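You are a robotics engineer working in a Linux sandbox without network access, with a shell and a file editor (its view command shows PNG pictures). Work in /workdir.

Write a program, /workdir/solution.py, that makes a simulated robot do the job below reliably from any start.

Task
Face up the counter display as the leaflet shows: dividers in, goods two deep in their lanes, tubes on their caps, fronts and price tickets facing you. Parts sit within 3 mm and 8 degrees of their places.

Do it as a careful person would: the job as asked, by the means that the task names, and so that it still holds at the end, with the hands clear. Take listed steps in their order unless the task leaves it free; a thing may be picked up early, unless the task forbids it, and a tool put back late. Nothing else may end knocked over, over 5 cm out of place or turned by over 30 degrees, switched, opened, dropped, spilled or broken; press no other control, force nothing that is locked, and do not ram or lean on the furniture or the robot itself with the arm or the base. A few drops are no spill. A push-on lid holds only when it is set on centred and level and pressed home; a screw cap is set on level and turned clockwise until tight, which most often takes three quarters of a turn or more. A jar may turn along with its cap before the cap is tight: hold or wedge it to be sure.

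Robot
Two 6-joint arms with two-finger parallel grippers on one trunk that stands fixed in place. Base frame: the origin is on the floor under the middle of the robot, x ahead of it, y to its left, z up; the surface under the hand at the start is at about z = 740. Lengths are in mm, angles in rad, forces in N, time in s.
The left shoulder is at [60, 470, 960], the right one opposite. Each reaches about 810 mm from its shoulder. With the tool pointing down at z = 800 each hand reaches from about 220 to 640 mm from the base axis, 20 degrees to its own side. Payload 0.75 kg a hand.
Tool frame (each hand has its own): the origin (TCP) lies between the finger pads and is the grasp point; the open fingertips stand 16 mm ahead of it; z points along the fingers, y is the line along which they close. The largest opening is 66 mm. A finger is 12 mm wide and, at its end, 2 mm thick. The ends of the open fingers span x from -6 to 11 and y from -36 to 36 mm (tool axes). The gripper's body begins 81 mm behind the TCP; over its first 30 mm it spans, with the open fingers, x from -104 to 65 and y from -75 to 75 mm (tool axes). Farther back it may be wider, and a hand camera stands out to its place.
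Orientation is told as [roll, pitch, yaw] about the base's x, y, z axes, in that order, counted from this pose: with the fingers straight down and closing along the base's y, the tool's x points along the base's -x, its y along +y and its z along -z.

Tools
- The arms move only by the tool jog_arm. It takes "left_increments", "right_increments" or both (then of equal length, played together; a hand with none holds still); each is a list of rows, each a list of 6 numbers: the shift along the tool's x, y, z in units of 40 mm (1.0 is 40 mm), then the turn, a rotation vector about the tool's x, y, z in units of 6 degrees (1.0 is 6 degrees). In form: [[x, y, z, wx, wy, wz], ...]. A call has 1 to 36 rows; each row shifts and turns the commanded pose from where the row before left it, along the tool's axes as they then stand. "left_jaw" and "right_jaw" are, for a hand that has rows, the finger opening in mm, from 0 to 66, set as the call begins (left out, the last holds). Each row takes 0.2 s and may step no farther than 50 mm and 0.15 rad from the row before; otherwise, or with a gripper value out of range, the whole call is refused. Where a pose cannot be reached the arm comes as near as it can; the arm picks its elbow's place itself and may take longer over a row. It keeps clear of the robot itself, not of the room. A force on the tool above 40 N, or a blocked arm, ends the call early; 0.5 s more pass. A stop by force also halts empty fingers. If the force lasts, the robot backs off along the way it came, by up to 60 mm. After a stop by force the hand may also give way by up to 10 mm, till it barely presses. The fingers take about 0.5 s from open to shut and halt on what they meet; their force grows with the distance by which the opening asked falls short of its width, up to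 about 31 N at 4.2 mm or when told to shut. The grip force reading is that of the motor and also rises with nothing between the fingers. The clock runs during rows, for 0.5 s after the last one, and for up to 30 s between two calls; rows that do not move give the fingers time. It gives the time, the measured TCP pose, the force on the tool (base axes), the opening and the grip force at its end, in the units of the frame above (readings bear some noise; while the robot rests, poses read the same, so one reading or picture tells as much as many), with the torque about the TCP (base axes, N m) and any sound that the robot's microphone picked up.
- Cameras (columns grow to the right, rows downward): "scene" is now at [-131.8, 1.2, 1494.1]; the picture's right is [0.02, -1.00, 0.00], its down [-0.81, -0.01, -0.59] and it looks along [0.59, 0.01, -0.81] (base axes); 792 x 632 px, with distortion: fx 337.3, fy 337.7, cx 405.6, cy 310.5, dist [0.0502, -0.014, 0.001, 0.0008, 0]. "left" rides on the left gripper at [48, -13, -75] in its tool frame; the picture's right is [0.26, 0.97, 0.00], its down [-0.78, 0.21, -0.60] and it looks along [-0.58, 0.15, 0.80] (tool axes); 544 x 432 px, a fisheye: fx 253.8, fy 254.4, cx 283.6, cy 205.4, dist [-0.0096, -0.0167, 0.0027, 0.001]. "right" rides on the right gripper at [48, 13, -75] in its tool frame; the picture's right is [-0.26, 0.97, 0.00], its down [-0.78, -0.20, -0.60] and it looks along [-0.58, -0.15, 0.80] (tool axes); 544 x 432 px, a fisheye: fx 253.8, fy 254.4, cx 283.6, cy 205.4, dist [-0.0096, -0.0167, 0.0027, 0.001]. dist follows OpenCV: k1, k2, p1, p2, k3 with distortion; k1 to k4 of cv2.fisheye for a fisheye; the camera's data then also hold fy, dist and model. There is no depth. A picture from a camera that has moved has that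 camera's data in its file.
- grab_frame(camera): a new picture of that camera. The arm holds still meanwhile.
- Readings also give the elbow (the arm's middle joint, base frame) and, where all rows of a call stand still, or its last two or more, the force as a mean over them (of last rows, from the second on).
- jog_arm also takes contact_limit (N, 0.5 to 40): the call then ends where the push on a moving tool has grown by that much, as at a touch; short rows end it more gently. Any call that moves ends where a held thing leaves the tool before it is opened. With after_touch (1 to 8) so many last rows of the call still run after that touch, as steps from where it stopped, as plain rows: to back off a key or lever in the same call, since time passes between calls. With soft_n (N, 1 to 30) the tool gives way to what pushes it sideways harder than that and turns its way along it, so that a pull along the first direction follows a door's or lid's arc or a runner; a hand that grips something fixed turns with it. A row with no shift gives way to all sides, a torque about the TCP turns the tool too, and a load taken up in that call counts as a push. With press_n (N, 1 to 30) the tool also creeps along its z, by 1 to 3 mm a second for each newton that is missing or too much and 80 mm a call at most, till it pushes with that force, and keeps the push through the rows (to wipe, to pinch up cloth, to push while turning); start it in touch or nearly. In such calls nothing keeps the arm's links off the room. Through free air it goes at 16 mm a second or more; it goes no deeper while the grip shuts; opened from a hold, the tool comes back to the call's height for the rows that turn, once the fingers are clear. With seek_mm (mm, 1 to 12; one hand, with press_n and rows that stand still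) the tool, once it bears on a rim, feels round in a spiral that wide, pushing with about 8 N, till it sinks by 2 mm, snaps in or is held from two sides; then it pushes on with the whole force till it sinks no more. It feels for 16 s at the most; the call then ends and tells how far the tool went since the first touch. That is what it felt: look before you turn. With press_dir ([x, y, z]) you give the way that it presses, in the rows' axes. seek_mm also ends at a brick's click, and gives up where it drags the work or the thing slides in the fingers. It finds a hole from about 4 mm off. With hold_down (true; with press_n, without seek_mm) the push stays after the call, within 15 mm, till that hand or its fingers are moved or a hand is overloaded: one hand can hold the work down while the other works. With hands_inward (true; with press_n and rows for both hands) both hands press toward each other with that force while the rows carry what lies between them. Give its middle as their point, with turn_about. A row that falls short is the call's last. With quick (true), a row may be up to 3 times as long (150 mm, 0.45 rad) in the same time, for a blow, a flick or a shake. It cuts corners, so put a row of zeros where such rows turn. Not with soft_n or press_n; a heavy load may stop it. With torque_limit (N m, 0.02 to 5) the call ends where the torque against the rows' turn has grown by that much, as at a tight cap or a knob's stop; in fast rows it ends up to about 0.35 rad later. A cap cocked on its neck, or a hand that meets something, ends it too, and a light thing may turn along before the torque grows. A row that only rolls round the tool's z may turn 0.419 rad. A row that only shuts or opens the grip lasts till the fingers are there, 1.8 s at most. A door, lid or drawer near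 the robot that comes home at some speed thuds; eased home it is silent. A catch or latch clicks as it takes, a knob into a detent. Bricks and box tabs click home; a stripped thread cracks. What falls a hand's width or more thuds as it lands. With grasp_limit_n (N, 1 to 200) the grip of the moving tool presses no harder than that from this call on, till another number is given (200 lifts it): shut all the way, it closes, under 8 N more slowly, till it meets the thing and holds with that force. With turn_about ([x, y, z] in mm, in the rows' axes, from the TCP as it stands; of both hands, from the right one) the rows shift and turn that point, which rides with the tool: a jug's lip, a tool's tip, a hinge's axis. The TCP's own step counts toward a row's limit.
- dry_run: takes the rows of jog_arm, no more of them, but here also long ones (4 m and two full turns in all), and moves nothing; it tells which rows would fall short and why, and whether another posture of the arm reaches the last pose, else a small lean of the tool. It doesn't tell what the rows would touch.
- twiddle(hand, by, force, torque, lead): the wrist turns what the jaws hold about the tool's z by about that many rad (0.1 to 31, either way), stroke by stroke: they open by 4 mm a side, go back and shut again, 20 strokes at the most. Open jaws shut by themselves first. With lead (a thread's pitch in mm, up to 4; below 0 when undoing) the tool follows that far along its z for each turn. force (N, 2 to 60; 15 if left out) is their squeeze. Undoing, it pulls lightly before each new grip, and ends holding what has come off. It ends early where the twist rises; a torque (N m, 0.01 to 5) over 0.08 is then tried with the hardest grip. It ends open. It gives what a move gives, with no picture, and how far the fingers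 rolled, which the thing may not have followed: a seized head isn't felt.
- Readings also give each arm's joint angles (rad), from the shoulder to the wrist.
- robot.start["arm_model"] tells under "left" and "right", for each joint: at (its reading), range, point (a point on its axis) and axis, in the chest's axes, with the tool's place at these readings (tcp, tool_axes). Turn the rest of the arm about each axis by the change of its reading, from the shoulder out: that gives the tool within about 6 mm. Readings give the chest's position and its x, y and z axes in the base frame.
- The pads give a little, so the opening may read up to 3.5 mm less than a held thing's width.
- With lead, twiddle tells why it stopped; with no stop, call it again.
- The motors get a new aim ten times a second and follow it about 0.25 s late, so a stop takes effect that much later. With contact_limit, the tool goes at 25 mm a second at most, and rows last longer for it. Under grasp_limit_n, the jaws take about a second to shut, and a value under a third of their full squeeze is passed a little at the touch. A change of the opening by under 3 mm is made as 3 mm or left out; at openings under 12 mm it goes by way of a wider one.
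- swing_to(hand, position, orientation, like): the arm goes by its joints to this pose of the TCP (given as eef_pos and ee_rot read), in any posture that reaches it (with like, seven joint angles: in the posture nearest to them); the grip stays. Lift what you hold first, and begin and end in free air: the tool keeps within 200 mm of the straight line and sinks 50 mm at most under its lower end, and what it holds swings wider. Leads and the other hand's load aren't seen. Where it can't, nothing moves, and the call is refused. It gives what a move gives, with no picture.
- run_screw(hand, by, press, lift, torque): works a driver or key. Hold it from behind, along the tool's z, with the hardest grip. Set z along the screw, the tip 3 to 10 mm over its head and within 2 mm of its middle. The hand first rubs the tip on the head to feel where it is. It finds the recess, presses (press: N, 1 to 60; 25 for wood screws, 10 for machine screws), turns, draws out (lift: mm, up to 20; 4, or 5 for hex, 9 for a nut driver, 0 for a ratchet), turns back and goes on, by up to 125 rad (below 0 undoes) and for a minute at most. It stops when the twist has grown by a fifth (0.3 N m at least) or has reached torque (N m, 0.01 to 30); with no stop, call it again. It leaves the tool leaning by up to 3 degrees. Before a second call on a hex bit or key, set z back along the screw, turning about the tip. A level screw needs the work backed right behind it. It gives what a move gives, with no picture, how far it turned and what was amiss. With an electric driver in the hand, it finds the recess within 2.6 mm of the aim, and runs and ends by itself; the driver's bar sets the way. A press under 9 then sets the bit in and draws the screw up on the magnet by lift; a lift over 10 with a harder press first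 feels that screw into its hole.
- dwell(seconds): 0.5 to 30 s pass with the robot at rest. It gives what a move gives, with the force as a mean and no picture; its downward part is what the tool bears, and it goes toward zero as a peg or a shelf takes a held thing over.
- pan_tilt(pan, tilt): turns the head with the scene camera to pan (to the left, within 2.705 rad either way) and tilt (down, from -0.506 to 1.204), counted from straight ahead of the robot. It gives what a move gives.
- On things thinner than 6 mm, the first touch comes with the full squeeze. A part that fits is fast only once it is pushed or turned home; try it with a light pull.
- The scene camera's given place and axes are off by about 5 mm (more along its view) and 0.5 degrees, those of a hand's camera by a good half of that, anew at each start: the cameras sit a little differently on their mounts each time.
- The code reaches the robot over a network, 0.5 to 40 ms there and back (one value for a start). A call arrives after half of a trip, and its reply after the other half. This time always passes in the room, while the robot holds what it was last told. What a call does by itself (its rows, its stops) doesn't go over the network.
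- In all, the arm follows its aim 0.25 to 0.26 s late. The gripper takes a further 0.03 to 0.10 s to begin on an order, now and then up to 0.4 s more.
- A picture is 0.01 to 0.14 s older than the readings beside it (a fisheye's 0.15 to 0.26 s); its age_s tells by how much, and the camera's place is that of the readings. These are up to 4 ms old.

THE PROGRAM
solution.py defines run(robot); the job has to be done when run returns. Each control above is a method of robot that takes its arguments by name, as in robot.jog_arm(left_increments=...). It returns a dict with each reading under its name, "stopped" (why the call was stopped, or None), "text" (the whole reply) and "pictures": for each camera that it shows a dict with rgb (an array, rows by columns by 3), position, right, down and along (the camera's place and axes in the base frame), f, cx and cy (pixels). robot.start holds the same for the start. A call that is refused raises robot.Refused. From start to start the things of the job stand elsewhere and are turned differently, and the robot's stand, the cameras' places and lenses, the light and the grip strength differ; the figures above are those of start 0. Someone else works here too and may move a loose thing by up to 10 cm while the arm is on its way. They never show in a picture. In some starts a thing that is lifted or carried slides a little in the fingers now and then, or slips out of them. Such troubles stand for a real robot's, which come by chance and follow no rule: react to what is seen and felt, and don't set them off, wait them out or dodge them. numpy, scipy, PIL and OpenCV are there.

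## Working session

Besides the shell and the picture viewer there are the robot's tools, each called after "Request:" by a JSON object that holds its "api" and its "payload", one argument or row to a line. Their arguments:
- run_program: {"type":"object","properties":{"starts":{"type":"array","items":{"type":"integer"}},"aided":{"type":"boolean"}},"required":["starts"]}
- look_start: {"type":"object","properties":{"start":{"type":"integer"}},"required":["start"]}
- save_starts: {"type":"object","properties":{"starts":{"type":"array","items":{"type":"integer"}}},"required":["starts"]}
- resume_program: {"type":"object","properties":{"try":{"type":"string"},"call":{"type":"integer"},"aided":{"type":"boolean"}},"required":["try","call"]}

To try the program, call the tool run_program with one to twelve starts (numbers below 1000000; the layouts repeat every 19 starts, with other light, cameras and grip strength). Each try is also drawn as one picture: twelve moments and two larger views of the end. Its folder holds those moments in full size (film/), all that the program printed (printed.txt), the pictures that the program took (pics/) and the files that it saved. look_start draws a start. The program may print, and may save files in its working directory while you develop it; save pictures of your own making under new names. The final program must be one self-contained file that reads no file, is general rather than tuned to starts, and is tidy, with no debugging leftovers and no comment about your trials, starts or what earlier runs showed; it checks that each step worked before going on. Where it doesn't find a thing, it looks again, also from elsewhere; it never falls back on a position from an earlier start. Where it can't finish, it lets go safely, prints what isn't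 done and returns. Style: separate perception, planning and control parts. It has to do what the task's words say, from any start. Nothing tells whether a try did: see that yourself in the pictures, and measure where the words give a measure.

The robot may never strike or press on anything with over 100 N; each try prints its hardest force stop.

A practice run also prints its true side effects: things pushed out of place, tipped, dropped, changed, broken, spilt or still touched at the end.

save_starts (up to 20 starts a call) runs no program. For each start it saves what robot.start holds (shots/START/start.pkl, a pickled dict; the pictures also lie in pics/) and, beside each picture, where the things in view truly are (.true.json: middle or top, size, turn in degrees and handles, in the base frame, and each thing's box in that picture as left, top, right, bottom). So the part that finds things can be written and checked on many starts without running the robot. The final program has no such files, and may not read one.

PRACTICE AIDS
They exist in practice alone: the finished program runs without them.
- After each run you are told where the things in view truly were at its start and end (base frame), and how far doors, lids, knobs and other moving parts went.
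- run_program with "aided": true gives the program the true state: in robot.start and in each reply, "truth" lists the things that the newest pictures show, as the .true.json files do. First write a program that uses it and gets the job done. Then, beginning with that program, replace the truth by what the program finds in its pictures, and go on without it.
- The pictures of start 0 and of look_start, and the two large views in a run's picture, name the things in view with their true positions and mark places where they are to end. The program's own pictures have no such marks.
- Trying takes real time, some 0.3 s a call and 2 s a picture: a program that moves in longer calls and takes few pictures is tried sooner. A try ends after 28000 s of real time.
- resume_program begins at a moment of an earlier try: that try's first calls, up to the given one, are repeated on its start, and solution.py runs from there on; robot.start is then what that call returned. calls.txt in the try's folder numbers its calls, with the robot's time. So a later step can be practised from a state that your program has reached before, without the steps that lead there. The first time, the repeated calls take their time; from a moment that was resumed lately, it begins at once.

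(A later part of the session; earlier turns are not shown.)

```bash
cd /workdir; cat src/b_things.py
```

```text
# ======================================================================
# Models: the display and the things that go into it
# ======================================================================
# The display's frame lies on the table under the middle of the ticket rack, x toward the back.
# A thing's frame lies in the middle of its foot, and its front faces -x.

DECK_Z, GROOVE_Z, SLOT_Z = 30.0, 20.0, 18.0
RACK_TOP, RACK_Z = 16.0, 4.0
TICKET_PINCH_Z = 40.0
YAWS = np.arange(24) * 15 * DEG
SLOT_X, GROOVE_X, FRONT_ROW_X, BACK_ROW_X = 81.5, 168.0, 136.8, 193.7
LANE_Y = (120.0, 40.0, -40.0, -120.0)
GROOVE_Y = (80.0, 0.0, -80.0)
RACK_Y = (127.5, 42.5, -42.5, -127.5)
TABLE_X, TABLE_Y = (-128.0, 620.0), (-650.0, 650.0)


def slotted(xs, half_width, zs, colour, slot_xs, slot_ys, half_length):
    """A plate with a row of slots through it."""
    cuts = sorted([-half_width, half_width] + [y + s * half_length for y in slot_ys for s in (-1, 1)])
    return ([block(ends, (-half_width, half_width), zs, colour) for ends in zip(xs, slot_xs)]
            + [block(slot_xs, ys, zs, colour) for ys in zip(cuts[::2], cuts[1::2])])


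def display_shape():
    deck, wall, rack, width = (190, 193, 198), (143, 146, 150), (132, 136, 140), (-165.8, 165.8)
    solids = slotted((106.5, 227.8), 165.8, (0, 29.7), deck, (111.0, 224.0), GROOVE_Y, 9.25)
    solids += slotted((72.2, 106.5), 165.8, (0, 29.7), deck, (77.9, 85.1), LANE_Y, 36.3)
    solids += slotted((-13.9, 13.9), 170.4, (0, 15.9), rack, (-4.5, 4.5), RACK_Y, 37.3)
    solids += [block((109, 226), (-100, 100), (0, 19.6), (157, 161, 167)),
               block((76, 88), (-160, 160), (0, SLOT_Z), (140, 142, 150), False),
               block((-12.2, 12.2), (-192.7, 192.7), (0, 1.5), rack)]
    walls = [block((227.8, 232.7), width, (0, 99.0), wall), block((105.5, 108.25), width, (29.7, 44.9), (188, 203, 213))]
    walls += [block((108.25, 227.8), (162.3 * side, 165.8 * side), (29.7, 74.2), wall) for side in (-1, 1)]
    for y, ink in zip(LANE_Y, [(286, 172, 124), (120, 138, 202), (295, 300, 300), (135, 183, 148)]):
        solids += [block((227.5, 227.8), (y - 37, y + 37), (74.4, 94.5), ink),
                   block((72.0, 72.2), (y - 37, y + 37), (4.8, 24.8), 0.85 * np.array(ink))]
    hull = [block((72.2, 232.7), width, (0, DECK_Z)), block((-14, 14), (-171, 171), (0, RACK_TOP)),
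            block((-13, 13), (-194, 194), (0, 3)), block((165, 191), (-190, 190), (0, 3))]
    return Shape(solids + walls, hull + walls)


DISPLAY = display_shape()
TABLE = Shape([block(TABLE_X, TABLE_Y, (-1, 0), TABLE_COLOUR, False)], [block(TABLE_X, TABLE_Y, (-60, 0))])
CARTONS = Shape([block((462, 620), (side * 255, side * 610), (0, 290), (235, 185, 135), False) for side in (-1, 1)], motley=True)
LEAFLET = Shape([Solid([(x + dx, y, z) for x, z in ((-94, 0), (52, 265)) for dx in (0, 2) for y in (-210, 210)], (300, 300, 297))],
                [Solid([(x, y, z) for x, z in ((-98, 0), (98, 0), (45, 268), (60, 268)) for y in (-213, 213)])], motley=True)


def sunk_depth(point):
    """How deep a point of the display's frame lies under the top of the deck or the rack."""
    depth = DISPLAY.hull.cast(point + 40 * UP, -UP[None])[0][0]
    return 40 - depth if depth < 38 else 0.0


def rectangle(half_width, low, high):
    return np.array([(-half_width, low), (half_width, low), (half_width, high), (-half_width, high)], float)


def ellipse(half_width, low, high, count=32):
    angle = np.arange(count) * 2 * np.pi / count
    return np.c_[half_width * np.cos(angle), (low + high) / 2 + (high - low) / 2 * np.sin(angle)]


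def lotus(half_width, low, high):
    half = np.array([(0, 0.04), (0.4, 0), (0.7, 0.08), (0.9, 0.27), (1, 0.52), (0.68, 0.55), (0.62, 0.86), (0.24, 0.78)])
    return np.vstack([half, [(0, 1)], half[:0:-1] * [-1, 1]]) * [half_width, high - low] + [0, low]


def painter(colour, front, back):
    """A colour function from a ground colour and each face's prints, as (outline in y and z, ink)."""
    sheets = np.full((2, 840, 320, 3), colour, np.float32)
    for sheet, prints in zip(sheets, (front, back)):
        for outline, ink in prints:
            cv2.fillPoly(sheet, [np.rint((outline + [40, 0]) * 4).astype(np.int32)], tuple(map(float, ink)))

    def paint(points):
        column, row = np.clip(np.rint((points[:, 1:] + [40, 0]) * 4), 0, [319, 839]).astype(int).T
        return sheets[(points[:, 0] > 0).astype(int), row, column]
    return paint


def printed_line(outline, depth):
    """A closed outline in y and z laid on the surface x = depth(y, z)."""
    ends = zip(outline, np.roll(outline, -1, 0))
    flat = np.vstack([np.linspace(a, b, 2 + int(np.linalg.norm(b - a) / 6))[:-1] for a, b in ends] + [outline[:1]])
    return np.c_[np.broadcast_to(depth(*flat.T), len(flat)), flat]


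def tube_section(z, width, height):
    """Half the width and half the thickness of a tube at a height."""
    rise = np.clip((z - 24) / (height - 31), 0, 1)
    return 22 + (width / 2 - 22) * rise ** 1.08, 22 - 21 * rise ** 1.85


def tube_shape(width, height, colour, cap, accent, label):
    def rings(levels, count):
        angle = np.arange(count) * 2 * np.pi / count
        wide, thick = tube_section(np.array(levels)[:, None], width, height)
        return np.stack(np.broadcast_arrays(thick * np.cos(angle), wide * np.sin(angle), np.c_[levels]), -1).reshape(-1, 3)

    def depth(y, z):
        wide, thick = tube_section(z, width, height)
        return thick * np.sqrt(np.maximum(1 - (y / wide) ** 2, 0))

    def up(*parts):
        return 24 + (height - 24) * np.array(parts)

    band = (rectangle(40, 0, *up(0.098)), accent)
    oval, leaf = ellipse(0.345 * width, *up(0.276, 0.746)), lotus(0.106 * (height - 24), *up(0.752, 0.885))
    panel, code = rectangle(width / 3, *up(0.115, 0.905)), rectangle(14, *up(0.15, 0.25))
    rim, name, text = ellipse(0.345 * width + 0.6, *up(0.272, 0.75)), rectangle(18, *up(0.49, 0.56)), rectangle(17, *up(0.29, 0.88))
    paint = painter(colour, [band, (rim, accent), (oval, label), (name, 0.72 * np.array(label)), (leaf, accent)],
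                    [band, (panel, label), (text, 0.92 * np.array(label)), (code, (205, 200, 190))])
    crimp = corners((-1.2, 1.2), (-width / 2, width / 2), (height - 7, height))
    solids = [Solid(np.vstack([rings([0.0], 24) * [0.97, 0.97, 1], rings([2.0, 24.0], 24)]), cap),
              Solid(rings(np.linspace(24, height - 7, 8), 24), paint),
              Solid(np.vstack([crimp, corners((-1.2, 1.2), (-20, 20), (height - 40,))]), colour)]
    hull = Solid(np.vstack([rings(np.r_[0, up(0.2, 0.5, 0.75)], 12) * [1.04, 1.01, 1], crimp]))
    marks = [printed_line(outline, lambda y, z: -depth(y, z)) for outline in (oval, leaf)]
    marks += [printed_line(outline, depth) for outline in (panel, code)]
    return Shape(solids, [hull], marks)


def box_shape():
    leaf, code = lotus(18.5, 68, 93), rectangle(18, 14, 35)
    paint = painter((122, 169, 120), [(leaf, (210, 233, 186))], [(code, (203, 205, 186))])
    marks = [printed_line(leaf, lambda y, z: -22), printed_line(code, lambda y, z: 22)]
    return Shape([block((-22, 22), (-25, 25), (0, 135), paint)], marks=marks)


def divider_shape():
    blade = [(end * (43.5 + 11.5 * np.cos(a)), y, 43.5 + 11.5 * np.sin(a))
             for end in (1, -1) for a in np.linspace(0, np.pi / 2, 5) for y in (-1.9, 1.9)]
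    colour = (85, 83, 80)
    return Shape([block((-55, 55), (-7.9, 7.9), (0, 10), colour),
                  Solid(np.vstack([blade, corners((-55, 55), (-1.9, 1.9), (4,))]), colour)])


def ticket_shape(colour):
    """The screen stands out against a coloured frame; on a white ticket only the price and the code do."""
    screen, price, code = rectangle(29, 16, 44), rectangle(13, 27, 35.5) + (5.8, 0), rectangle(5.7, 25.5, 37.5) - (20.7, 0)
    prints = [(screen, (200, 198, 182))] if np.ptp(colour) > 30 else [(outline, (170, 168, 155)) for outline in (price, code)]
    return Shape([block((-2.5, 2.5), (-35, 35), (0, 52), painter(colour, prints, []))],
                 marks=[printed_line(outline, lambda y, z: -2.5) for outline, _ in prints])


@dataclass
class Grasp:
    """A tool pose in a thing's frame, with the finger gap around the thing and on it.

    A grasp that steers may be begun at an angle: closing the fingers turns the thing into line.
    """
    pose: np.ndarray
    gap: float
    width: float
    cost: float
    steers: bool = False


def grasps_at(point, azimuths, tilts, gap, width, cost=0.0, steers=False):
    """Grasps with the fingers closing level; the tool leans toward an azimuth, camera uppermost."""
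    return [Grasp(pose(turn_z(a * DEG) @ turn_y(-t * DEG) @ turn_x(np.pi), point), gap, width,
                  cost + (t < 0) * 0.4 + abs(wrap(a, 90)) / 60, steers)
            for a in azimuths for t in tilts]


def drawn_back(distance, grasps):
    """The same grasps, so much nearer to the fingertips."""
    return [replace(g, pose=g.pose @ pose(None, (0, 0, -distance))) for g in grasps]


def tube_grasps(width, height):
    wide, thick = tube_section(92, width, height)
    body = [g for a in range(0, 360, 15) for g in grasps_at(
        (0, 0, 92), (a,), (56, 62, 68, 75, 82), WIDE_OPEN, 2 * np.hypot(wide * np.cos(a * DEG), thick * np.sin(a * DEG)))]
    return (body + drawn_back(8, grasps_at((0, 0, 76), (0, 180), (62, 74, 86), WIDE_OPEN, 51, 1.5))
            + grasps_at((0, 0, height + 1), (90, -90), (-25, -12, 0, 12, 25), 28, 6, 0.5, True)
            + drawn_back(7, grasps_at((0, 0, height - 9.5), (90, -90), (38, 50, 62, 74, 86), 28, 6, 1.3, True)))


def box_grasps():
    tilts = (-25, -12, 0, 12, 25, 38, 50, 62, 74, 86)
    return [g for z, some, cost in ((116, tilts, 0), (80, tilts[-3:], 1.5)) for g in
            grasps_at((0, 0, z), (0, 180), some, WIDE_OPEN, 50, cost) + grasps_at((0, 0, z), (90, -90), some, 62, 44, cost + 0.2)]


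def cross_grasps(height, azimuths, width):
    """Grasps across goods that lie on the table, leaning along them either way, with the camera on either side."""
    grasps = drawn_back(8, grasps_at((0, 0, height), azimuths, range(42, 150, 17), WIDE_OPEN, width, ((height - 70) / 25) ** 2))
    return [replace(g, pose=g.pose @ pose(turn_z(roll)), cost=g.cost + g.pose[2, 2] ** 2) for g in grasps for roll in (0, np.pi)]


def divider_grasps():
    return [g for x in (0, -20, 20, -38, 38) for g in grasps_at((x, 0, 47), (0, 180), (-20, 0, 15, 30, 42, 54), 28, 3.8, (x / 30) ** 2)]


def ticket_grasps():
    """Grasps of the top edge with just the fingertips."""
    return drawn_back(16, [g for y in (0, -18, 18) for tilt in range(-48, 49, 12)
                           for g in grasps_at((0, y, TICKET_PINCH_Z), (90, -90), (tilt,), 20, 5, abs(y) / 30 + (tilt / 40) ** 2)])


@dataclass(eq=False)
class Kind:
    """A sort of thing: its looks, how to take it, its mass in kg and the turn after which it looks the same.

    sides are the rotations in which it comes to lie when it falls over, and cross_grasps how it is taken then.
    """
    name: str
    shape: Shape
    grasps: list
    mass: float
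    sides: tuple = ()
    cross_grasps: list = None
    period: float = 2 * np.pi
    round: bool = False

    @cached_property
    def fallen(self):
        return replace(self, grasps=self.cross_grasps)

    @cached_property
    def twins(self):
        """The ways round that only its prints tell apart: two, and for a plain block two more on its head."""
        signs = [(1, 1, 1), (-1, -1, 1), (1, -1, -1), (-1, 1, -1)][:4 if len(self.shape.solids) == 1 else 2]
        return np.array([pose(np.diag(sign), self.shape.centre - sign * self.shape.centre) for sign in signs])

    @cached_property
    def stances(self):
        """Trial poses on a spot, by twin and yaw: first upright, then lying on each of its sides."""
        rests = [pose(side, -np.r_[(side @ self.shape.centre)[:2], (self.shape.points @ side[2]).min()]) for side in self.sides]
        turns = pose(turn_z(YAWS))
        return [turns[:12] @ self.twins[:2, None]] + [turns[:48 // len(self.twins)] @ rest @ self.twins[:, None] for rest in rests]

    @cached_property
    def cloud(self):
        return Cloud(np.vstack([solid.surface(7) for solid in self.shape.hull.solids]))

    @cached_property
    def tools(self):
        return np.array([grasp.pose for grasp in self.grasps])


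def tube(name, width, height, mass, *colours):
    body = Body(tube_shape(width, height, *colours), pose())
    across = [g for z, rolls in ((15, (-10, 0, 10)), (45, (-10, 0, 10)), (70, (-10, 0, 10)), (92, (0,)))
              for g in cross_grasps(z, np.add.outer((0, 180), rolls).flat, 2 * tube_section(z, width, height)[0])]
    grasps, across = ([g for g in some if min(hand_cloud(hand, g.gap).clearance(g.pose[None], [body], 5)[0] for hand in SIDES) > 3]
                      for some in (tube_grasps(width, height), across))
    return Kind(f"{name} tube", body.shape, grasps, mass, (turn_y(94.5 * DEG),), across, round=True)


def box(name, mass):
    across = [g for z in (30, 67, 110) for g in cross_grasps(z, (0, 180), 50) + cross_grasps(z, (90, -90), 44)]
    return Kind(name, box_shape(), box_grasps(), mass, (turn_y(90 * DEG), turn_x(90 * DEG)), across)


DIVIDER = Kind("lane divider", divider_shape(), divider_grasps(), 0.03, period=np.pi)
GOODS = (tube("orange", 67, 190, 0.1, (276, 150, 78), (105, 115, 93), (105, 125, 98), (284, 264, 228)),
         tube("navy", 70, 200, 0.1, (88, 95, 130), (195, 143, 120), (235, 175, 155), (269, 260, 250)),
         tube("white", 66, 170, 0.1, (282, 282, 266), (123, 100, 78), (140, 180, 120), (246, 262, 229)),
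         box("green serum box", 0.1))
TICKETS = tuple(Kind(f"{name} price ticket", ticket_shape(colour), ticket_grasps(), 0.02) for name, colour in
                [("orange", (245, 150, 100)), ("blue", (88, 102, 165)), ("white", (225, 223, 212)), ("green", (110, 158, 120))])
STOCK = TICKETS + 2 * (GOODS[0], GOODS[1], GOODS[3]) + 3 * (DIVIDER,) + 2 * (GOODS[2],)


@dataclass(eq=False)
class Place:
    """Where a kind of thing belongs, in which step, from how high it is lowered there and how deep it sinks.

    It is lowered by setback behind its place, which keeps the front row off the display's lip.
    """
    name: str
    kind: Kind
    local: np.ndarray
    step: int
    lift: float
    depth: float = 0.0
    setback: float = 0.0


PLACES = ([Place(f"groove {n}", DIVIDER, standing(GROOVE_X, y, GROOVE_Z), 1, 38, DECK_Z - GROOVE_Z) for n, y in enumerate(GROOVE_Y, 1)]
          + [Place(f"{row} of lane {n}", kind, standing(x, y, DECK_Z), step, 56, 0, setback)
             for row, x, step, setback in (("back", BACK_ROW_X, 2, 0), ("front", FRONT_ROW_X, 3, 3))
             for n, (kind, y) in enumerate(zip(GOODS, LANE_Y), 1)]
          + [Place(f"slot {n}", kind, standing(SLOT_X, y, SLOT_Z), 4, 30, DECK_Z - SLOT_Z) for n, (kind, y) in enumerate(zip(TICKETS, LANE_Y), 1)])


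@dataclass(eq=False)
class Thing(Body):
    """One of the things of the job; place is set once it has been put there.

    A missing thing keeps the pose at which it was last seen. votes is the pictures' evidence for each trial yaw of
    its stance, and facing that for each of its twins; confirmed tells that a hand's camera has seen it well where
    it is now, and was_seen that one ever has; looks counts the pictures taken to make sure of it.
    """
    kind: Kind = None
    place: Place = None
    missing: bool = False
    votes: np.ndarray = None
    facing: np.ndarray = None
    confirmed: bool = False
    was_seen: bool = False
    looks: int = 0

    @property
    def stance(self):
        """The trial poses of the way in which it stands or lies."""
        return max(self.kind.stances, key=lambda ways: abs(ways[0, 0, 2, :3] @ self.pose[2, :3]))

    @property
    def spot(self):
        """The point of the ground under its middle."""
        return np.r_[self.centre[:2], transform(self.pose, self.shape.points)[:, 2].min()]

    def turn_from(self, other):
        """By what angle it is turned from another pose, whichever way round."""
        return np.linalg.norm(turn_vector((inverse(other) @ self.pose @ self.kind.twins)[:, :3, :3]), axis=1).min()

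    @property
    def has_fallen(self):
        return self.is_loose and tilt_of(self.pose) > 1

    @property
    def is_loose(self):
        """Whether it stands on the bare table, where anyone may move it."""
        return self.place is None and self.carrier is None and not self.missing and self.kind not in TICKETS
```

```bash
cd /workdir; cat src/e_paths.py src/f_plans.py
```

```text
# ======================================================================
# Planning: paths
# ======================================================================

@dataclass
class Mover:
    """An arm, its finger gap and what it holds, among obstacles."""
    arm: Kinematics
    bodies: list
    gap: float = WIDE_OPEN
    load: Cloud = None
    in_hand: np.ndarray = None

    def clearance(self, q, limit=30.0):
        """The least room that arm, hand and load have in each of a stack of postures, up to a limit."""
        elbow, wrist, tool, _ = self.arm.links(np.atleast_2d(q))
        shoulder = self.arm.shoulder
        balls = np.stack([shoulder + (elbow - shoulder) * t for t in (0.4, 0.6, 0.8, 1)]
                         + [elbow + (wrist - elbow) * t for t in (0.15, 0.3, 0.45, 0.6, 0.75, 0.88, 1)]
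                         + [wrist + 40 * tool[:, :3, 2]], 1)
        least = np.full(len(tool), float(limit))
        for body in self.bodies:
            hull = body.shape.hull
            local = transform(inverse(body.pose), balls)
            at, ball = np.nonzero(np.linalg.norm(local - hull.centre, axis=-1) < hull.radius + ARM_RADII + limit)
            if len(at):
                np.minimum.at(least, at, hull.distance(local[at, ball]) - ARM_RADII[ball])
        parts = [(hand_cloud(self.arm.hand, round(self.gap)), tool)]
        if self.load is not None:
            parts.append((self.load, tool @ self.in_hand))
        for cloud, poses in parts:
            least = np.minimum(least, cloud.clearance(poses, self.bodies + [ROBOT_BASE], limit))
            apart = np.linalg.norm(transform(poses, cloud.centres)[:, :, None] - balls[:, None, :6], axis=-1)
            least = np.minimum(least, (apart - cloud.radii[:, None] - ARM_RADII[:6]).min((1, 2)) + 15)
        return least

    def tilt(self, q):
        return tilt_of(self.arm.tool(q) @ self.in_hand) if self.load is not None else np.zeros(len(q))

    def passable(self, a, b, room, tilt):
        """Whether the straight way between two postures keeps so much room; less will do near its ends."""
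        count = 3 + int(np.abs(b - a) @ [35, 35, 25, 12, 18, 9])
        part = np.linspace(0, 1, count)
        way = a + part[:, None] * (b - a)
        if self.tilt(way).max() > tilt:
            return False
        ends = self.clearance(way[[0, -1]], room) - 2
        needed = np.minimum(room - 2, np.minimum(ends[0] + 40 * part, ends[1] + 40 * (1 - part)))
        return all(np.all(self.clearance(way[k::4], room) >= needed[k::4]) for k in (2, 0, 1, 3) if k < count)

    def roomiest(self, q, tools):
        """Of some tool poses, the one to which a short straight line leads with good room; None if there is none."""
        options = []
        for tool in tools:
            line = self.arm.line(q, tool)
            if line is not None:
                room = self.clearance(line)
                options.append((min(room.min(), 9) + room.mean() / 4 - 3 * np.abs(line[-1] - q).max(), tool))
        return max(options, key=lambda option: option[0], default=(0, None))[1]

    def waypoints(self, a, b, count, rng):
        """Random postures above the table with the tool turned much as at either end."""
        ends = self.arm.tool(np.array([a, b]))
        mix = rng.random((count, 1))
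        places = ends[0, :3, 3] * mix + ends[1, :3, 3] * (1 - mix) + rng.normal(0, 1, (count, 3)) * [90, 90, 0]
        places[:, 2] = rng.uniform(ends[:, 2, 3].min(), 1220, count)
        scale = rng.choice([0.2, 0.8, 2.0], count)
        turns = turn_z(rng.normal(0, scale)) @ turn_y(rng.normal(0, 0.15, count)) @ turn_x(rng.normal(0, 0.15, count))
        q = self.arm.solve(pose(turns @ ends[rng.integers(2, size=count), :3, :3], places)).reshape(-1, 6)
        raised = np.array([a, b])[rng.integers(2, size=count // 5)]
        raised[:, 1:3] += rng.normal((-0.3, 0.1), 0.2, (len(raised), 2))
        q = np.vstack([q, raised])
        return q[self.arm.slack(q) > 0.03]

    def route(self, a, b, rng):
        """Postures to pass on the way from a to b, ending with b; None if none is found."""
        level = self.tilt(np.array([a, b])).max()
        for count, room, tilt in ((0, 28, 0.4), (100, 28, 0.4), (250, 22, 0.7), (400, 14, 1.2), (600, 13, 1.2)):
            nodes = np.array([a, b])
            if count:
                more = self.waypoints(a, b, count, rng)
                nodes = np.vstack([nodes, more[(self.clearance(more, room) >= room) & (self.tilt(more) < level + tilt)]])
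            cost = np.linalg.norm((nodes[:, None] - nodes) * JOINT_WEIGHT, axis=-1)
            cost, passed = cost + 0.15 * cost ** 2 + 0.3, set()
            for _ in range(1 + count // 2):
                total, before = dijkstra(cost, indices=0, return_predecessors=True)
                if np.isinf(total[1]):
                    break
                chain = [1]
                while chain[0]:
                    chain.insert(0, before[chain[0]])
                for i, j in zip(chain, chain[1:]):
                    if (i, j) not in passed and not self.passable(nodes[i], nodes[j], room, level + tilt):
                        cost[i, j] = cost[j, i] = np.inf
                        break
                    passed.add((i, j))
                else:
                    return nodes[chain[1:]]
        return None


# ======================================================================
# Planning: which hand takes what, how, and by way of which spots
# ======================================================================

MODELS = tuple(Kinematics(hand) for hand in SIDES)
MARGIN = np.array([0.1, 0.05, 0.17, 0.1, 0.1, 0.1])
EASY_TORQUE = 10.7
STANDOFF, HOP_COST, ORDER_WEIGHT = 90.0, 5.0, 2.5
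LIFTS = (30.0, 56.0, 112.0)
TWISTS = np.array([-50, -35, -18, 18, 35, 50]) * DEG
SURE_TWIST = 20 * DEG
TICKET_LEANS = np.array([12, 15, 18, 21, 24]) * DEG
PUSH_LEANS = np.arange(15, 36, 3) * DEG
TICKET_BITE = 3.5
GRIP, OUTSIDE, ABOVE, GATE = 0, 4, 6, 8
SIGHT_LINES = 4000
HAND_CORNERS = np.vstack([solid.points for solid in finger_solids(WIDE_OPEN)] + gripper_parts("left"))
ANY_THING = Shape([block(TABLE_X, TABLE_Y, (0, 205))])


def stations(tools, lift):
    """Tool poses on the empty hand's way from a grasp (up to OUTSIDE) and on the loaded hand's (up to GATE)."""
    back = np.array([0, 12, 28, 55, STANDOFF, 0, 0, 25, 50])[:, None]
    up = np.array([0, 0, 0, 0, 0, 0.5, 1, 1, 1])[:, None] * lift
    return shifted(tools[..., None, :, :], up * UP - back * tools[..., None, :3, 2])


def reach(tools, payload, caution=1.0):
    """Postures for rows of tool poses, by arm and wrist bend, and the strain of each row on joint limits and shoulder."""
    q = np.swapaxes(np.stack([model.solve(tools) for model in MODELS]), -2, -3)
    room = np.minimum(q - JOINT_LOW, JOINT_HIGH - q).min(-2) / MARGIN
    room[..., 4] = np.minimum(room[..., 4], np.abs(q[..., 4]).min(-1) / 0.25)
    easy = (room.min(-1) > caution) & (np.ptp(q, axis=-2).max(-1) < 1.5 - 0.3 * caution)
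    strain = np.where(easy, np.sum(np.maximum(room, 1) ** -2.0, -1), np.inf)
    strain[easy] += (2 * np.maximum(MODELS[0].torques(q[easy, GRIP], payload)[:, 1] - EASY_TORQUE, 0)) ** 2
    return q, strain


@dataclass
class Visit:
    """A hand's visit to a pose of a thing: the postures at its stations, and how the thing is lifted and twisted."""
    arm: Kinematics
    pose: np.ndarray
    lift: float
    twist: float
    postures: np.ndarray


def swept(thing, visit):
    """The postures that mark out the room an arm takes as it puts a thing down; it leans farther to push a ticket home."""
    postures, push = visit.postures[[GRIP, OUTSIDE, ABOVE, GATE]], None
    if thing.kind in TICKETS:
        leaning = visit.pose @ pose(turn_y(tilt_of(visit.pose) - PUSH_LEANS[-1])) @ inverse(thing.local)
        push = visit.arm.track(stations(leaning, 0)[:OUTSIDE + 1], postures[0])
    return postures if push is None else np.vstack([postures, push[[GRIP, OUTSIDE]]])


class Access:
    """The cheapest known visits to take or leave a thing somewhere, by arm, grasp and wrist bend.

    Visits that are much like a shunned one cost more.
    """

    def __init__(self, kind, shunned=()):
        self.kind, self.shunned = kind, shunned
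        self.costs = np.full((2, len(kind.grasps), 2), np.inf)
        self.visits = np.empty(self.costs.shape, object)

    @property
    def least(self):
        return self.costs.min()

    @property
    def best(self):
        return self.visits.flat[np.argmin(self.costs)]

    def add(self, at, lift, bodies, twist=0.0, extra=0.0, caution=1.0):
        """Try all grasps on the thing at a pose, and keep the visits that are cheaper than those known."""
        kind, at_turned = self.kind, at @ standing(0, 0, 0, twist)
        if kind.cloud.clearance(at[None], [body for body in bodies if isinstance(body, Thing)], 5)[0] < -6:
            return self
        tried = np.flatnonzero([grasp.steers or not twist for grasp in kind.grasps])
        q, costs = reach(stations(at_turned @ kind.tools[tried], lift), kind.mass, caution)
        costs += extra + np.array([kind.grasps[i].cost / 2 for i in tried])[:, None]
        for visit in self.shunned:
            arm = MODELS.index(visit.arm)
            apart = np.linalg.norm((q[arm, :, :, GRIP] - visit.postures[GRIP]) * JOINT_WEIGHT, axis=-1)
            costs[arm] += 4 * np.exp(-np.nan_to_num(apart / 0.25) ** 2)
        gaps = np.array([WIDE_OPEN if twist else kind.grasps[i].gap for i in tried])
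        loose = [b for b in bodies if isinstance(b, Thing) and b.is_loose]
        fixed = [b for b in bodies if b not in loose]
        needed = min(1.5, kind.cloud.clearance(shifted(at, 3 * UP)[None], bodies, 5)[0] - 0.7) - 2 * (1 - caution)
        for arm, gap in itertools.product(range(2), set(gaps)):
            row, bend = np.nonzero((costs[arm] < self.costs[arm, tried]) & (gaps == gap)[:, None])
            if not len(row):
                continue
            ways, grasp = q[arm, row, bend], tried[row]
            room = np.minimum(*[Mover(MODELS[arm], group, gap).clearance(ways.reshape(-1, 6), 25 + more) - more
                                for group, more in ((fixed, 0), (loose, 4 * caution))]).reshape(len(ways), -1).min(1)
            carried = MODELS[arm].tool(ways[:, OUTSIDE + 1:]) @ inverse(kind.tools[grasp, None])
            free = kind.cloud.clearance(carried.reshape(-1, 4, 4), bodies, 5).reshape(len(ways), -1).min(1) > needed
            total = costs[arm, row, bend] + np.where(free & (room > 3.5 * caution), (9.5 / np.maximum(room, 1)) ** 3, np.inf)
            for k in np.flatnonzero(total < self.costs[arm, grasp, bend]):
                index = arm, grasp[k], bend[k]
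                self.costs[index], self.visits[index] = total[k], Visit(MODELS[arm], at, lift, twist, ways[k])
        return self


@dataclass
class Hop:
    """One carry of a thing: into its place, or else to a spot on the table, with a visit to the place ahead."""
    thing: Thing
    place: Place
    grasp: Grasp
    source: Visit
    target: Visit
    cost: float
    ahead: Visit = None


class Planner:
    def __init__(self, scene, rng):
        self.scene, self.rng = scene, rng
        self.spot_tables, self.entry_costs, self.shunned = {}, {}, []

    def exit(self, thing, bodies):
        """The ways to take a thing from where it is."""
        access = Access(thing.kind.fallen if thing.has_fallen else thing.kind, self.shunned)
        local = transform(inverse(self.scene.display.pose), thing.centre)
        steers = any(grasp.steers for grasp in access.kind.grasps) and tilt_of(thing.pose) < 0.1
        for lift in LIFTS if DISPLAY.hull.distance(local) < 110 else LIFTS[:1]:
            access.add(thing.pose, lift, bodies, extra=(lift - LIFTS[0]) / 200)
            for twist in TWISTS if steers and access.least > 0.9 else ():
                access.add(thing.pose, lift, bodies, twist, 1 + (twist / 0.6) ** 2 + (lift - LIFTS[0]) / 200)
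        return access

    def entry(self, place, bodies, kind=None, caution=1.0):
        """The ways to put a thing into its place. A ticket has to go in leaning, for the goods stand close behind."""
        access, at = Access(kind or place.kind, self.shunned), self.scene.where(place)
        if place.kind in TICKETS:
            for lean in TICKET_LEANS:
                leaning = at @ pose(turn_y(-lean), (place.depth - TICKET_BITE) * UP)
                access.add(leaning, place.lift, bodies, extra=(lean / 0.2) ** 2, caution=caution)
        else:
            for yaw in np.arange(0, 2 * np.pi - 0.1, place.kind.period):
                access.add(at @ standing(0, 0, 0, yaw), place.lift, bodies, caution=caution)
        return access

    def spots(self, kind):
        """Poses all over the table, for fallen goods also lying ones, and the strain of each by arm and grasp."""
        if kind not in self.spot_tables:
            x, y, yaw = self.rng.uniform((TABLE_X[0] + 25, -560, -np.pi), (300, 560, np.pi), (5000, 3)).T
            x[::3] = self.rng.uniform(TABLE_X[0] + 25, -30, len(x[::3]))
            poses = self.scene.table.pose @ standing(x, y, 0, yaw)
            if kind.grasps is kind.cross_grasps:
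                poses = poses @ self.rng.choice(np.concatenate([ways.reshape(-1, 4, 4) for ways in kind.stances]), len(poses))
            poses = poses[(np.abs(poses[:, 1, 3]) < 480) & (self.room_at(kind, poses, [self.scene.display]) > 12)][:1800]
            strain = np.concatenate([self.strain_at(kind, part) for part in batches(poses, 60)], 1)
            self.spot_tables[kind] = poses, np.moveaxis(strain, 0, 1) + [grasp.cost / 2 for grasp in kind.grasps]
        return self.spot_tables[kind]

    def strain_at(self, kind, poses):
        """How hard a thing is to reach on the bare table, by arm, pose and grasp."""
        tools = poses[:, None] @ kind.tools
        lowest = tools[..., 2, 3] + (tools[..., 2, :3] @ HAND_CORNERS.T).min(-1)
        strain = reach(stations(tools, LIFTS[0])[:, :, [GRIP, OUTSIDE]], kind.mass)[1].min(-1)
        return np.where(lowest > self.scene.table.pose[2, 3] + 3.5, strain, np.inf)

    def room_at(self, kind, poses, bodies):
        """How far a thing standing at each pose would be from other bodies and from the table's edge."""
        inside = transform(inverse(self.scene.table.pose) @ poses, kind.shape.hull.points)
        edge = np.minimum(inside[..., 0] - TABLE_X[0], TABLE_Y[1] - np.abs(inside[..., 1])).min(1)
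        return np.minimum(edge, kind.cloud.clearance(poses, [b for b in bodies if b is not self.scene.table], 70))

    def hop(self, thing, place, source, target, onward=0.0):
        """The best single carry between two accesses that does not tip the thing far on its way."""
        costs, hops = source.costs[..., None] + target.costs[:, :, None], []
        for arm, index, first, second in np.argwhere(np.isfinite(costs) & (costs < costs.min() + 6)):
            grasp, visits = source.kind.grasps[index], (source.visits[arm, index, first], target.visits[arm, index, second])
            way = np.linspace(*(visit.postures[GATE] for visit in visits), 9)
            tilts = tilt_of(MODELS[arm].tool(way) @ inverse(grasp.pose))
            swing = (tilts.max() - tilts[[0, -1]].max()) / (0.3 if grasp.steers else 0.55)
            cost = costs[arm, index, first, second] + 0.25 * np.linalg.norm((way[-1] - way[0]) * JOINT_WEIGHT) + swing ** 2
            if swing < 2 and not (place and abs(visits[0].twist) > SURE_TWIST):
                hops.append(Hop(thing, place, grasp, *visits, cost + onward))
        return min(hops, key=lambda hop: hop.cost, default=None)

    def relay(self, thing, source, finish, bodies, allowed=None):
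        """The first hop of the cheapest chain of spots. finish: the last hop's cost by arm and grasp.

        With allowed, a test of spots, the thing is only to be set aside on one that passes it.
        """
        poses, strain = self.spots(source.kind)
        room = self.room_at(thing.kind, poses, bodies)
        crowding = np.where((room > 14) & (allowed is None or allowed(poses)), (25 / np.maximum(room, 1)) ** 2, np.inf)
        poses, strain, crowding = (values[np.isfinite(crowding)] for values in (poses, strain, crowding))
        walk = np.linalg.norm(poses[:, :3, 3] - thing.pose[:3, 3], axis=1) / 400
        start, checked = source.costs.min(-1), {}
        for _ in range(80 if len(poses) else 0):
            last = (strain + finish).min((1, 2)) + crowding
            middle = strain + last[:, None, None] + HOP_COST
            before = (strain + middle.min(0)).min((1, 2)) + crowding
            onward = np.minimum(last, before)
            if allowed is not None:
                onward = crowding + 0.5 * np.minimum(onward, 20)
            total = (strain + start).min((1, 2)) + onward + walk
            chain = [np.argmin(total)]
            if np.isinf(total[chain[0]]):
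                return None
            if allowed is None and before[chain[0]] < last[chain[0]]:
                chain.append(np.argmin((middle + strain[chain[0]]).min((1, 2))))
            unchecked = [spot for spot in chain if spot not in checked]
            if unchecked:
                checked[unchecked[0]] = Access(source.kind, self.shunned).add(poses[unchecked[0]], LIFTS[0], bodies)
                strain[unchecked[0]] = np.maximum(checked[unchecked[0]].costs.min(-1) - 0.3, 0)
                continue
            hop = self.hop(thing, None, source, checked[chain[0]], onward[chain[0]] + HOP_COST)
            if hop is not None:
                return hop
            crowding[chain[0]] = np.inf
        return None

    def stand_up(self, thing):
        """The first hop of a way to stand fallen goods on the table again; they may have to be laid down another way first."""
        def upright(poses):
            return tilt_of(poses) < 0.1
        bodies = self.scene.bodies(but=[thing])
        source, (poses, strain) = self.exit(thing, bodies), self.spots(thing.kind.fallen)
        finish = strain[upright(poses)].min(0)
        hops = self.relay(thing, source, finish, bodies, upright), self.relay(thing, source, finish + HOP_COST, bodies)
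        return min(filter(None, hops), key=lambda hop: hop.cost, default=None)

    def outlook(self, filled, waiting):
        """The least cost of entering all waiting places, in the best order, once others are filled."""
        costs = []
        for place in waiting:
            beside = frozenset(p for p in filled if np.linalg.norm(p.local[:2, 3] - place.local[:2, 3]) < 125)
            if (place, beside) not in self.entry_costs:
                bodies = [self.scene.display, *self.scene.backdrop] + [Body(p.kind.shape, self.scene.where(p)) for p in beside]
                self.entry_costs[place, beside] = self.entry(place, bodies).costs.min(initial=40)
            costs.append(self.entry_costs[place, beside] + self.outlook(filled | {place}, waiting - {place}))
        return min(costs, default=0.0)

    def first_hops(self, jobs, ignored=()):
        """For pairs of a thing and a place, the first hop of a way that brings it there; cheapest first."""
        filled, waiting = {thing.place for thing in self.scene.things} - {None}, {place for _, place in jobs}
        hops, others = [], []
        for thing, place in jobs:
            bodies = self.scene.bodies(but=(thing, *ignored))
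            source, target = self.exit(thing, bodies), self.entry(place, bodies)
            if np.isinf(source.least + target.least):
                continue
            later = ORDER_WEIGHT * self.outlook(filled | {place}, waiting - {place}) + (ORDER_WEIGHT - 1) * target.least
            hops += filter(None, [self.hop(thing, place, source, target, later)])
            if thing.kind not in TICKETS:
                others.append((source.least + target.least + later, thing, source, target, later, bodies))
        for least, thing, source, target, later, bodies in sorted(others, key=lambda job: job[0]):
            if least + HOP_COST + 2 < min((hop.cost for hop in hops), default=np.inf):
                hop = self.relay(thing, source, target.costs.min(-1) + later, bodies)
                hops += [replace(hop, ahead=target.best)] if hop else []
        return sorted(hops, key=lambda hop: hop.cost)

    def aside(self, thing, keep_off):
        """A hop that sets a thing down in the open, well away from some points."""
        bodies = self.scene.bodies(but=[thing])
        source, place = self.exit(thing, bodies), next(p for p in PLACES[::-1] if p.kind is thing.kind)

        def allowed(poses):
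            x, y, _ = transform(inverse(self.scene.display.pose), poses[:, :3, 3]).T
            apart = np.linalg.norm(poses[:, None, :2, 3] - keep_off[:, :2], axis=-1).min(1)
            return (apart > 150) & ((x < 0) | (np.abs(y) > 300))
        return self.relay(thing, source, self.entry(place, [self.scene.display], source.kind).costs.min(-1), bodies, allowed)

    def clearing_hop(self, wanted):
        """A hop that sets aside a loose thing which is in the way of a wanted hop, or of the one after it."""
        visits = [visit for visit in (wanted.source, wanted.target, wanted.ahead) if visit]
        room = {thing: min(Mover(visit.arm, [thing]).clearance(visit.postures).min() for visit in visits)
                for thing in self.scene.things if thing.is_loose and thing is not wanted.thing}
        blockers = sorted((thing for thing in room if room[thing] < 13), key=room.get)
        links = [visit.arm.links(visit.postures) for visit in visits]
        passed = np.vstack([np.linspace(wrists, tools[:, :3, 3], 5).reshape(-1, 3) for _, wrists, tools, _ in links])
        hop = next(filter(None, (self.aside(thing, passed) for thing in blockers)), None)
        return hop and replace(hop, cost=wanted.cost + len(blockers) * (HOP_COST + 1))

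    def shut_in(self):
        """The loose goods that would be hard to take once the rows are filled."""
        scene = self.scene
        bare = [scene.display, scene.table, *scene.backdrop]
        rows = [Body(place.kind.shape, scene.where(place)) for place in PLACES if place.kind in GOODS]
        near = [thing for thing in scene.things if thing.is_loose and thing.kind in GOODS
                and np.linalg.norm(transform(inverse(scene.display.pose), thing.pose[:3, 3]) - (200, 0, 0)) < 290]
        return [thing for thing in near if self.exit(thing, bare + rows).least > self.exit(thing, bare).least + 4]

    def next_hop(self, jobs):
        """The best next move toward the jobs; None if nothing can be done."""
        hops = self.first_hops(jobs)
        best = hops[0].cost if hops else np.inf
        if jobs[0][1].step == 2:
            for thing in self.shut_in():
                own = [hop for hop in hops if hop.thing is thing]
                hop = own[0] if own and own[0].cost < best + HOP_COST else self.aside(thing, thing.pose[None, :3, 3])
                if hop is not None:
                    return hop
        filled = {thing.place for thing in self.scene.things} - {None}
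        if best > ORDER_WEIGHT * self.outlook(filled, {place for _, place in jobs}) + HOP_COST + 3:
            for wanted in self.first_hops(jobs, [thing for thing in self.scene.things if thing.is_loose])[:3]:
                if wanted.cost + HOP_COST + 1 < min((hop.cost for hop in hops), default=np.inf):
                    hops += filter(None, [self.clearing_hop(wanted)])
        return min(hops, key=lambda hop: hop.cost, default=None)

    def onward(self, hop, q):
        """How a hop goes on from a posture, with the thing as it really sits in the fingers: as planned, or else to any spot.

        A ticket does not stand by itself.
        """
        thing, bodies = hop.thing, self.scene.bodies(but=[hop.thing])
        kind = replace(thing.kind, grasps=[replace(hop.grasp, pose=inverse(thing.local))])
        source, here = Access(kind), (MODELS.index(hop.source.arm), 0, int(q[4] < 0))
        source.costs[here], source.visits[here] = 0, replace(hop.source, postures=np.tile(q, (GATE + 1, 1)))
        if hop.place:
            target = self.entry(hop.place, bodies, kind, 0.5)
        else:
            target = Access(kind).add(hop.target.pose, hop.target.lift, bodies, caution=0.5)
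        planned = self.hop(thing, hop.place, source, target)
        if planned or thing.kind in TICKETS:
            return planned
        return self.relay(thing, source, np.zeros((2, 1)), bodies, lambda poses: np.ones(len(poses), bool))

    def viewpoints(self, sense, point, around, tilt, far):
        """Postures from which a hand's camera sees a point along some of the lines of sight given by angles and length."""
        sight = turn_z(around) @ turn_y(np.pi - tilt) @ turn_z(self.rng.uniform(-np.pi, np.pi, SIGHT_LINES))
        cameras = pose(sight @ turn_x(self.rng.uniform(-0.35, 0.05, SIGHT_LINES)), point - far[:, None] * sight[..., 2])
        q = sense.model.solve(cameras @ inverse(sense.mount))
        q = q[(sense.model.slack(q) > 0.12) & (np.abs(q[..., 4]) > 0.3)]
        return q, (sense.model.tool(q) @ sense.mount)[:, :3, 3]

    def first_free(self, sense, postures, others=()):
        """The first of some postures that keeps well clear of the scene, and above all things while any is still about."""
        scene = self.scene
        about = any(thing.missing or thing.is_loose for thing in scene.things)
        mover = Mover(sense.model, [*scene.bodies(), *others] + about * [Body(ANY_THING, scene.table.pose)])
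        for part in batches(postures, 100):
            free = part[mover.clearance(part, 30) >= 30] if len(part) else part
            if len(free):
                return free[0]
        return None

    def vantage(self, sense, point, distance=280.0, azimuth=None):
        """A posture close to its present one from which a hand's camera sees a point."""
        draw = partial(self.rng.uniform, size=SIGHT_LINES)
        around = draw(-np.pi, np.pi) if azimuth is None else azimuth + draw(-0.4, 0.4)
        q, eyes = self.viewpoints(sense, point, around, draw(0 if azimuth is None else 0.55, 0.95), draw(0.75, 1.7) * distance)
        cost = np.linalg.norm((q - sense.q) * JOINT_WEIGHT, axis=-1) + 2 * np.abs(np.linalg.norm(eyes - point, axis=1) / distance - 1)
        return self.first_free(sense, q[np.argsort(cost)])

    def lookout(self, sense, holder, thing, visit):
        """A posture from which the idle hand's camera sees much of a thing as it is put down, across the holding fingers."""
        draw, point = partial(self.rng.uniform, size=SIGHT_LINES), transform(visit.pose, thing.shape.centre)
        q, eyes = self.viewpoints(sense, point, draw(-np.pi, np.pi), draw(0.5, 1.35), draw(0.5, 1) * sense.range)
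        arms = [holder.bodies(posture) for posture in swept(thing, visit)]
        points, normals, _, _ = thing.shape.swatches
        blinds, far, shown = self.scene.present(but=[thing]) + arms[0], np.linalg.norm(eyes - point, axis=1), np.zeros(len(q))
        for start, normal in zip(transform(visit.pose, points[:60]), normals[:60] @ visit.pose[:3, :3].T):
            rays = unit(eyes - start)
            depths = [b.shape.hull.cast(transform(inverse(b.pose), start), rays @ b.pose[:3, :3])[0] for b in blinds]
            shown += (np.min(depths, 0) > far) * np.maximum(rays @ normal, 0) / 60
        worth = shown / far * (0.3 + np.abs(unit(eyes - point) @ visit.arm.tool(visit.postures[GRIP])[:3, 1]))
        order = np.argsort(0.15 * np.linalg.norm((q - sense.q) * JOINT_WEIGHT, axis=-1) - np.log(worth + 1e-9))
        return self.first_free(sense, q[order[shown[order] > 0.04]], sum(arms, []))
```

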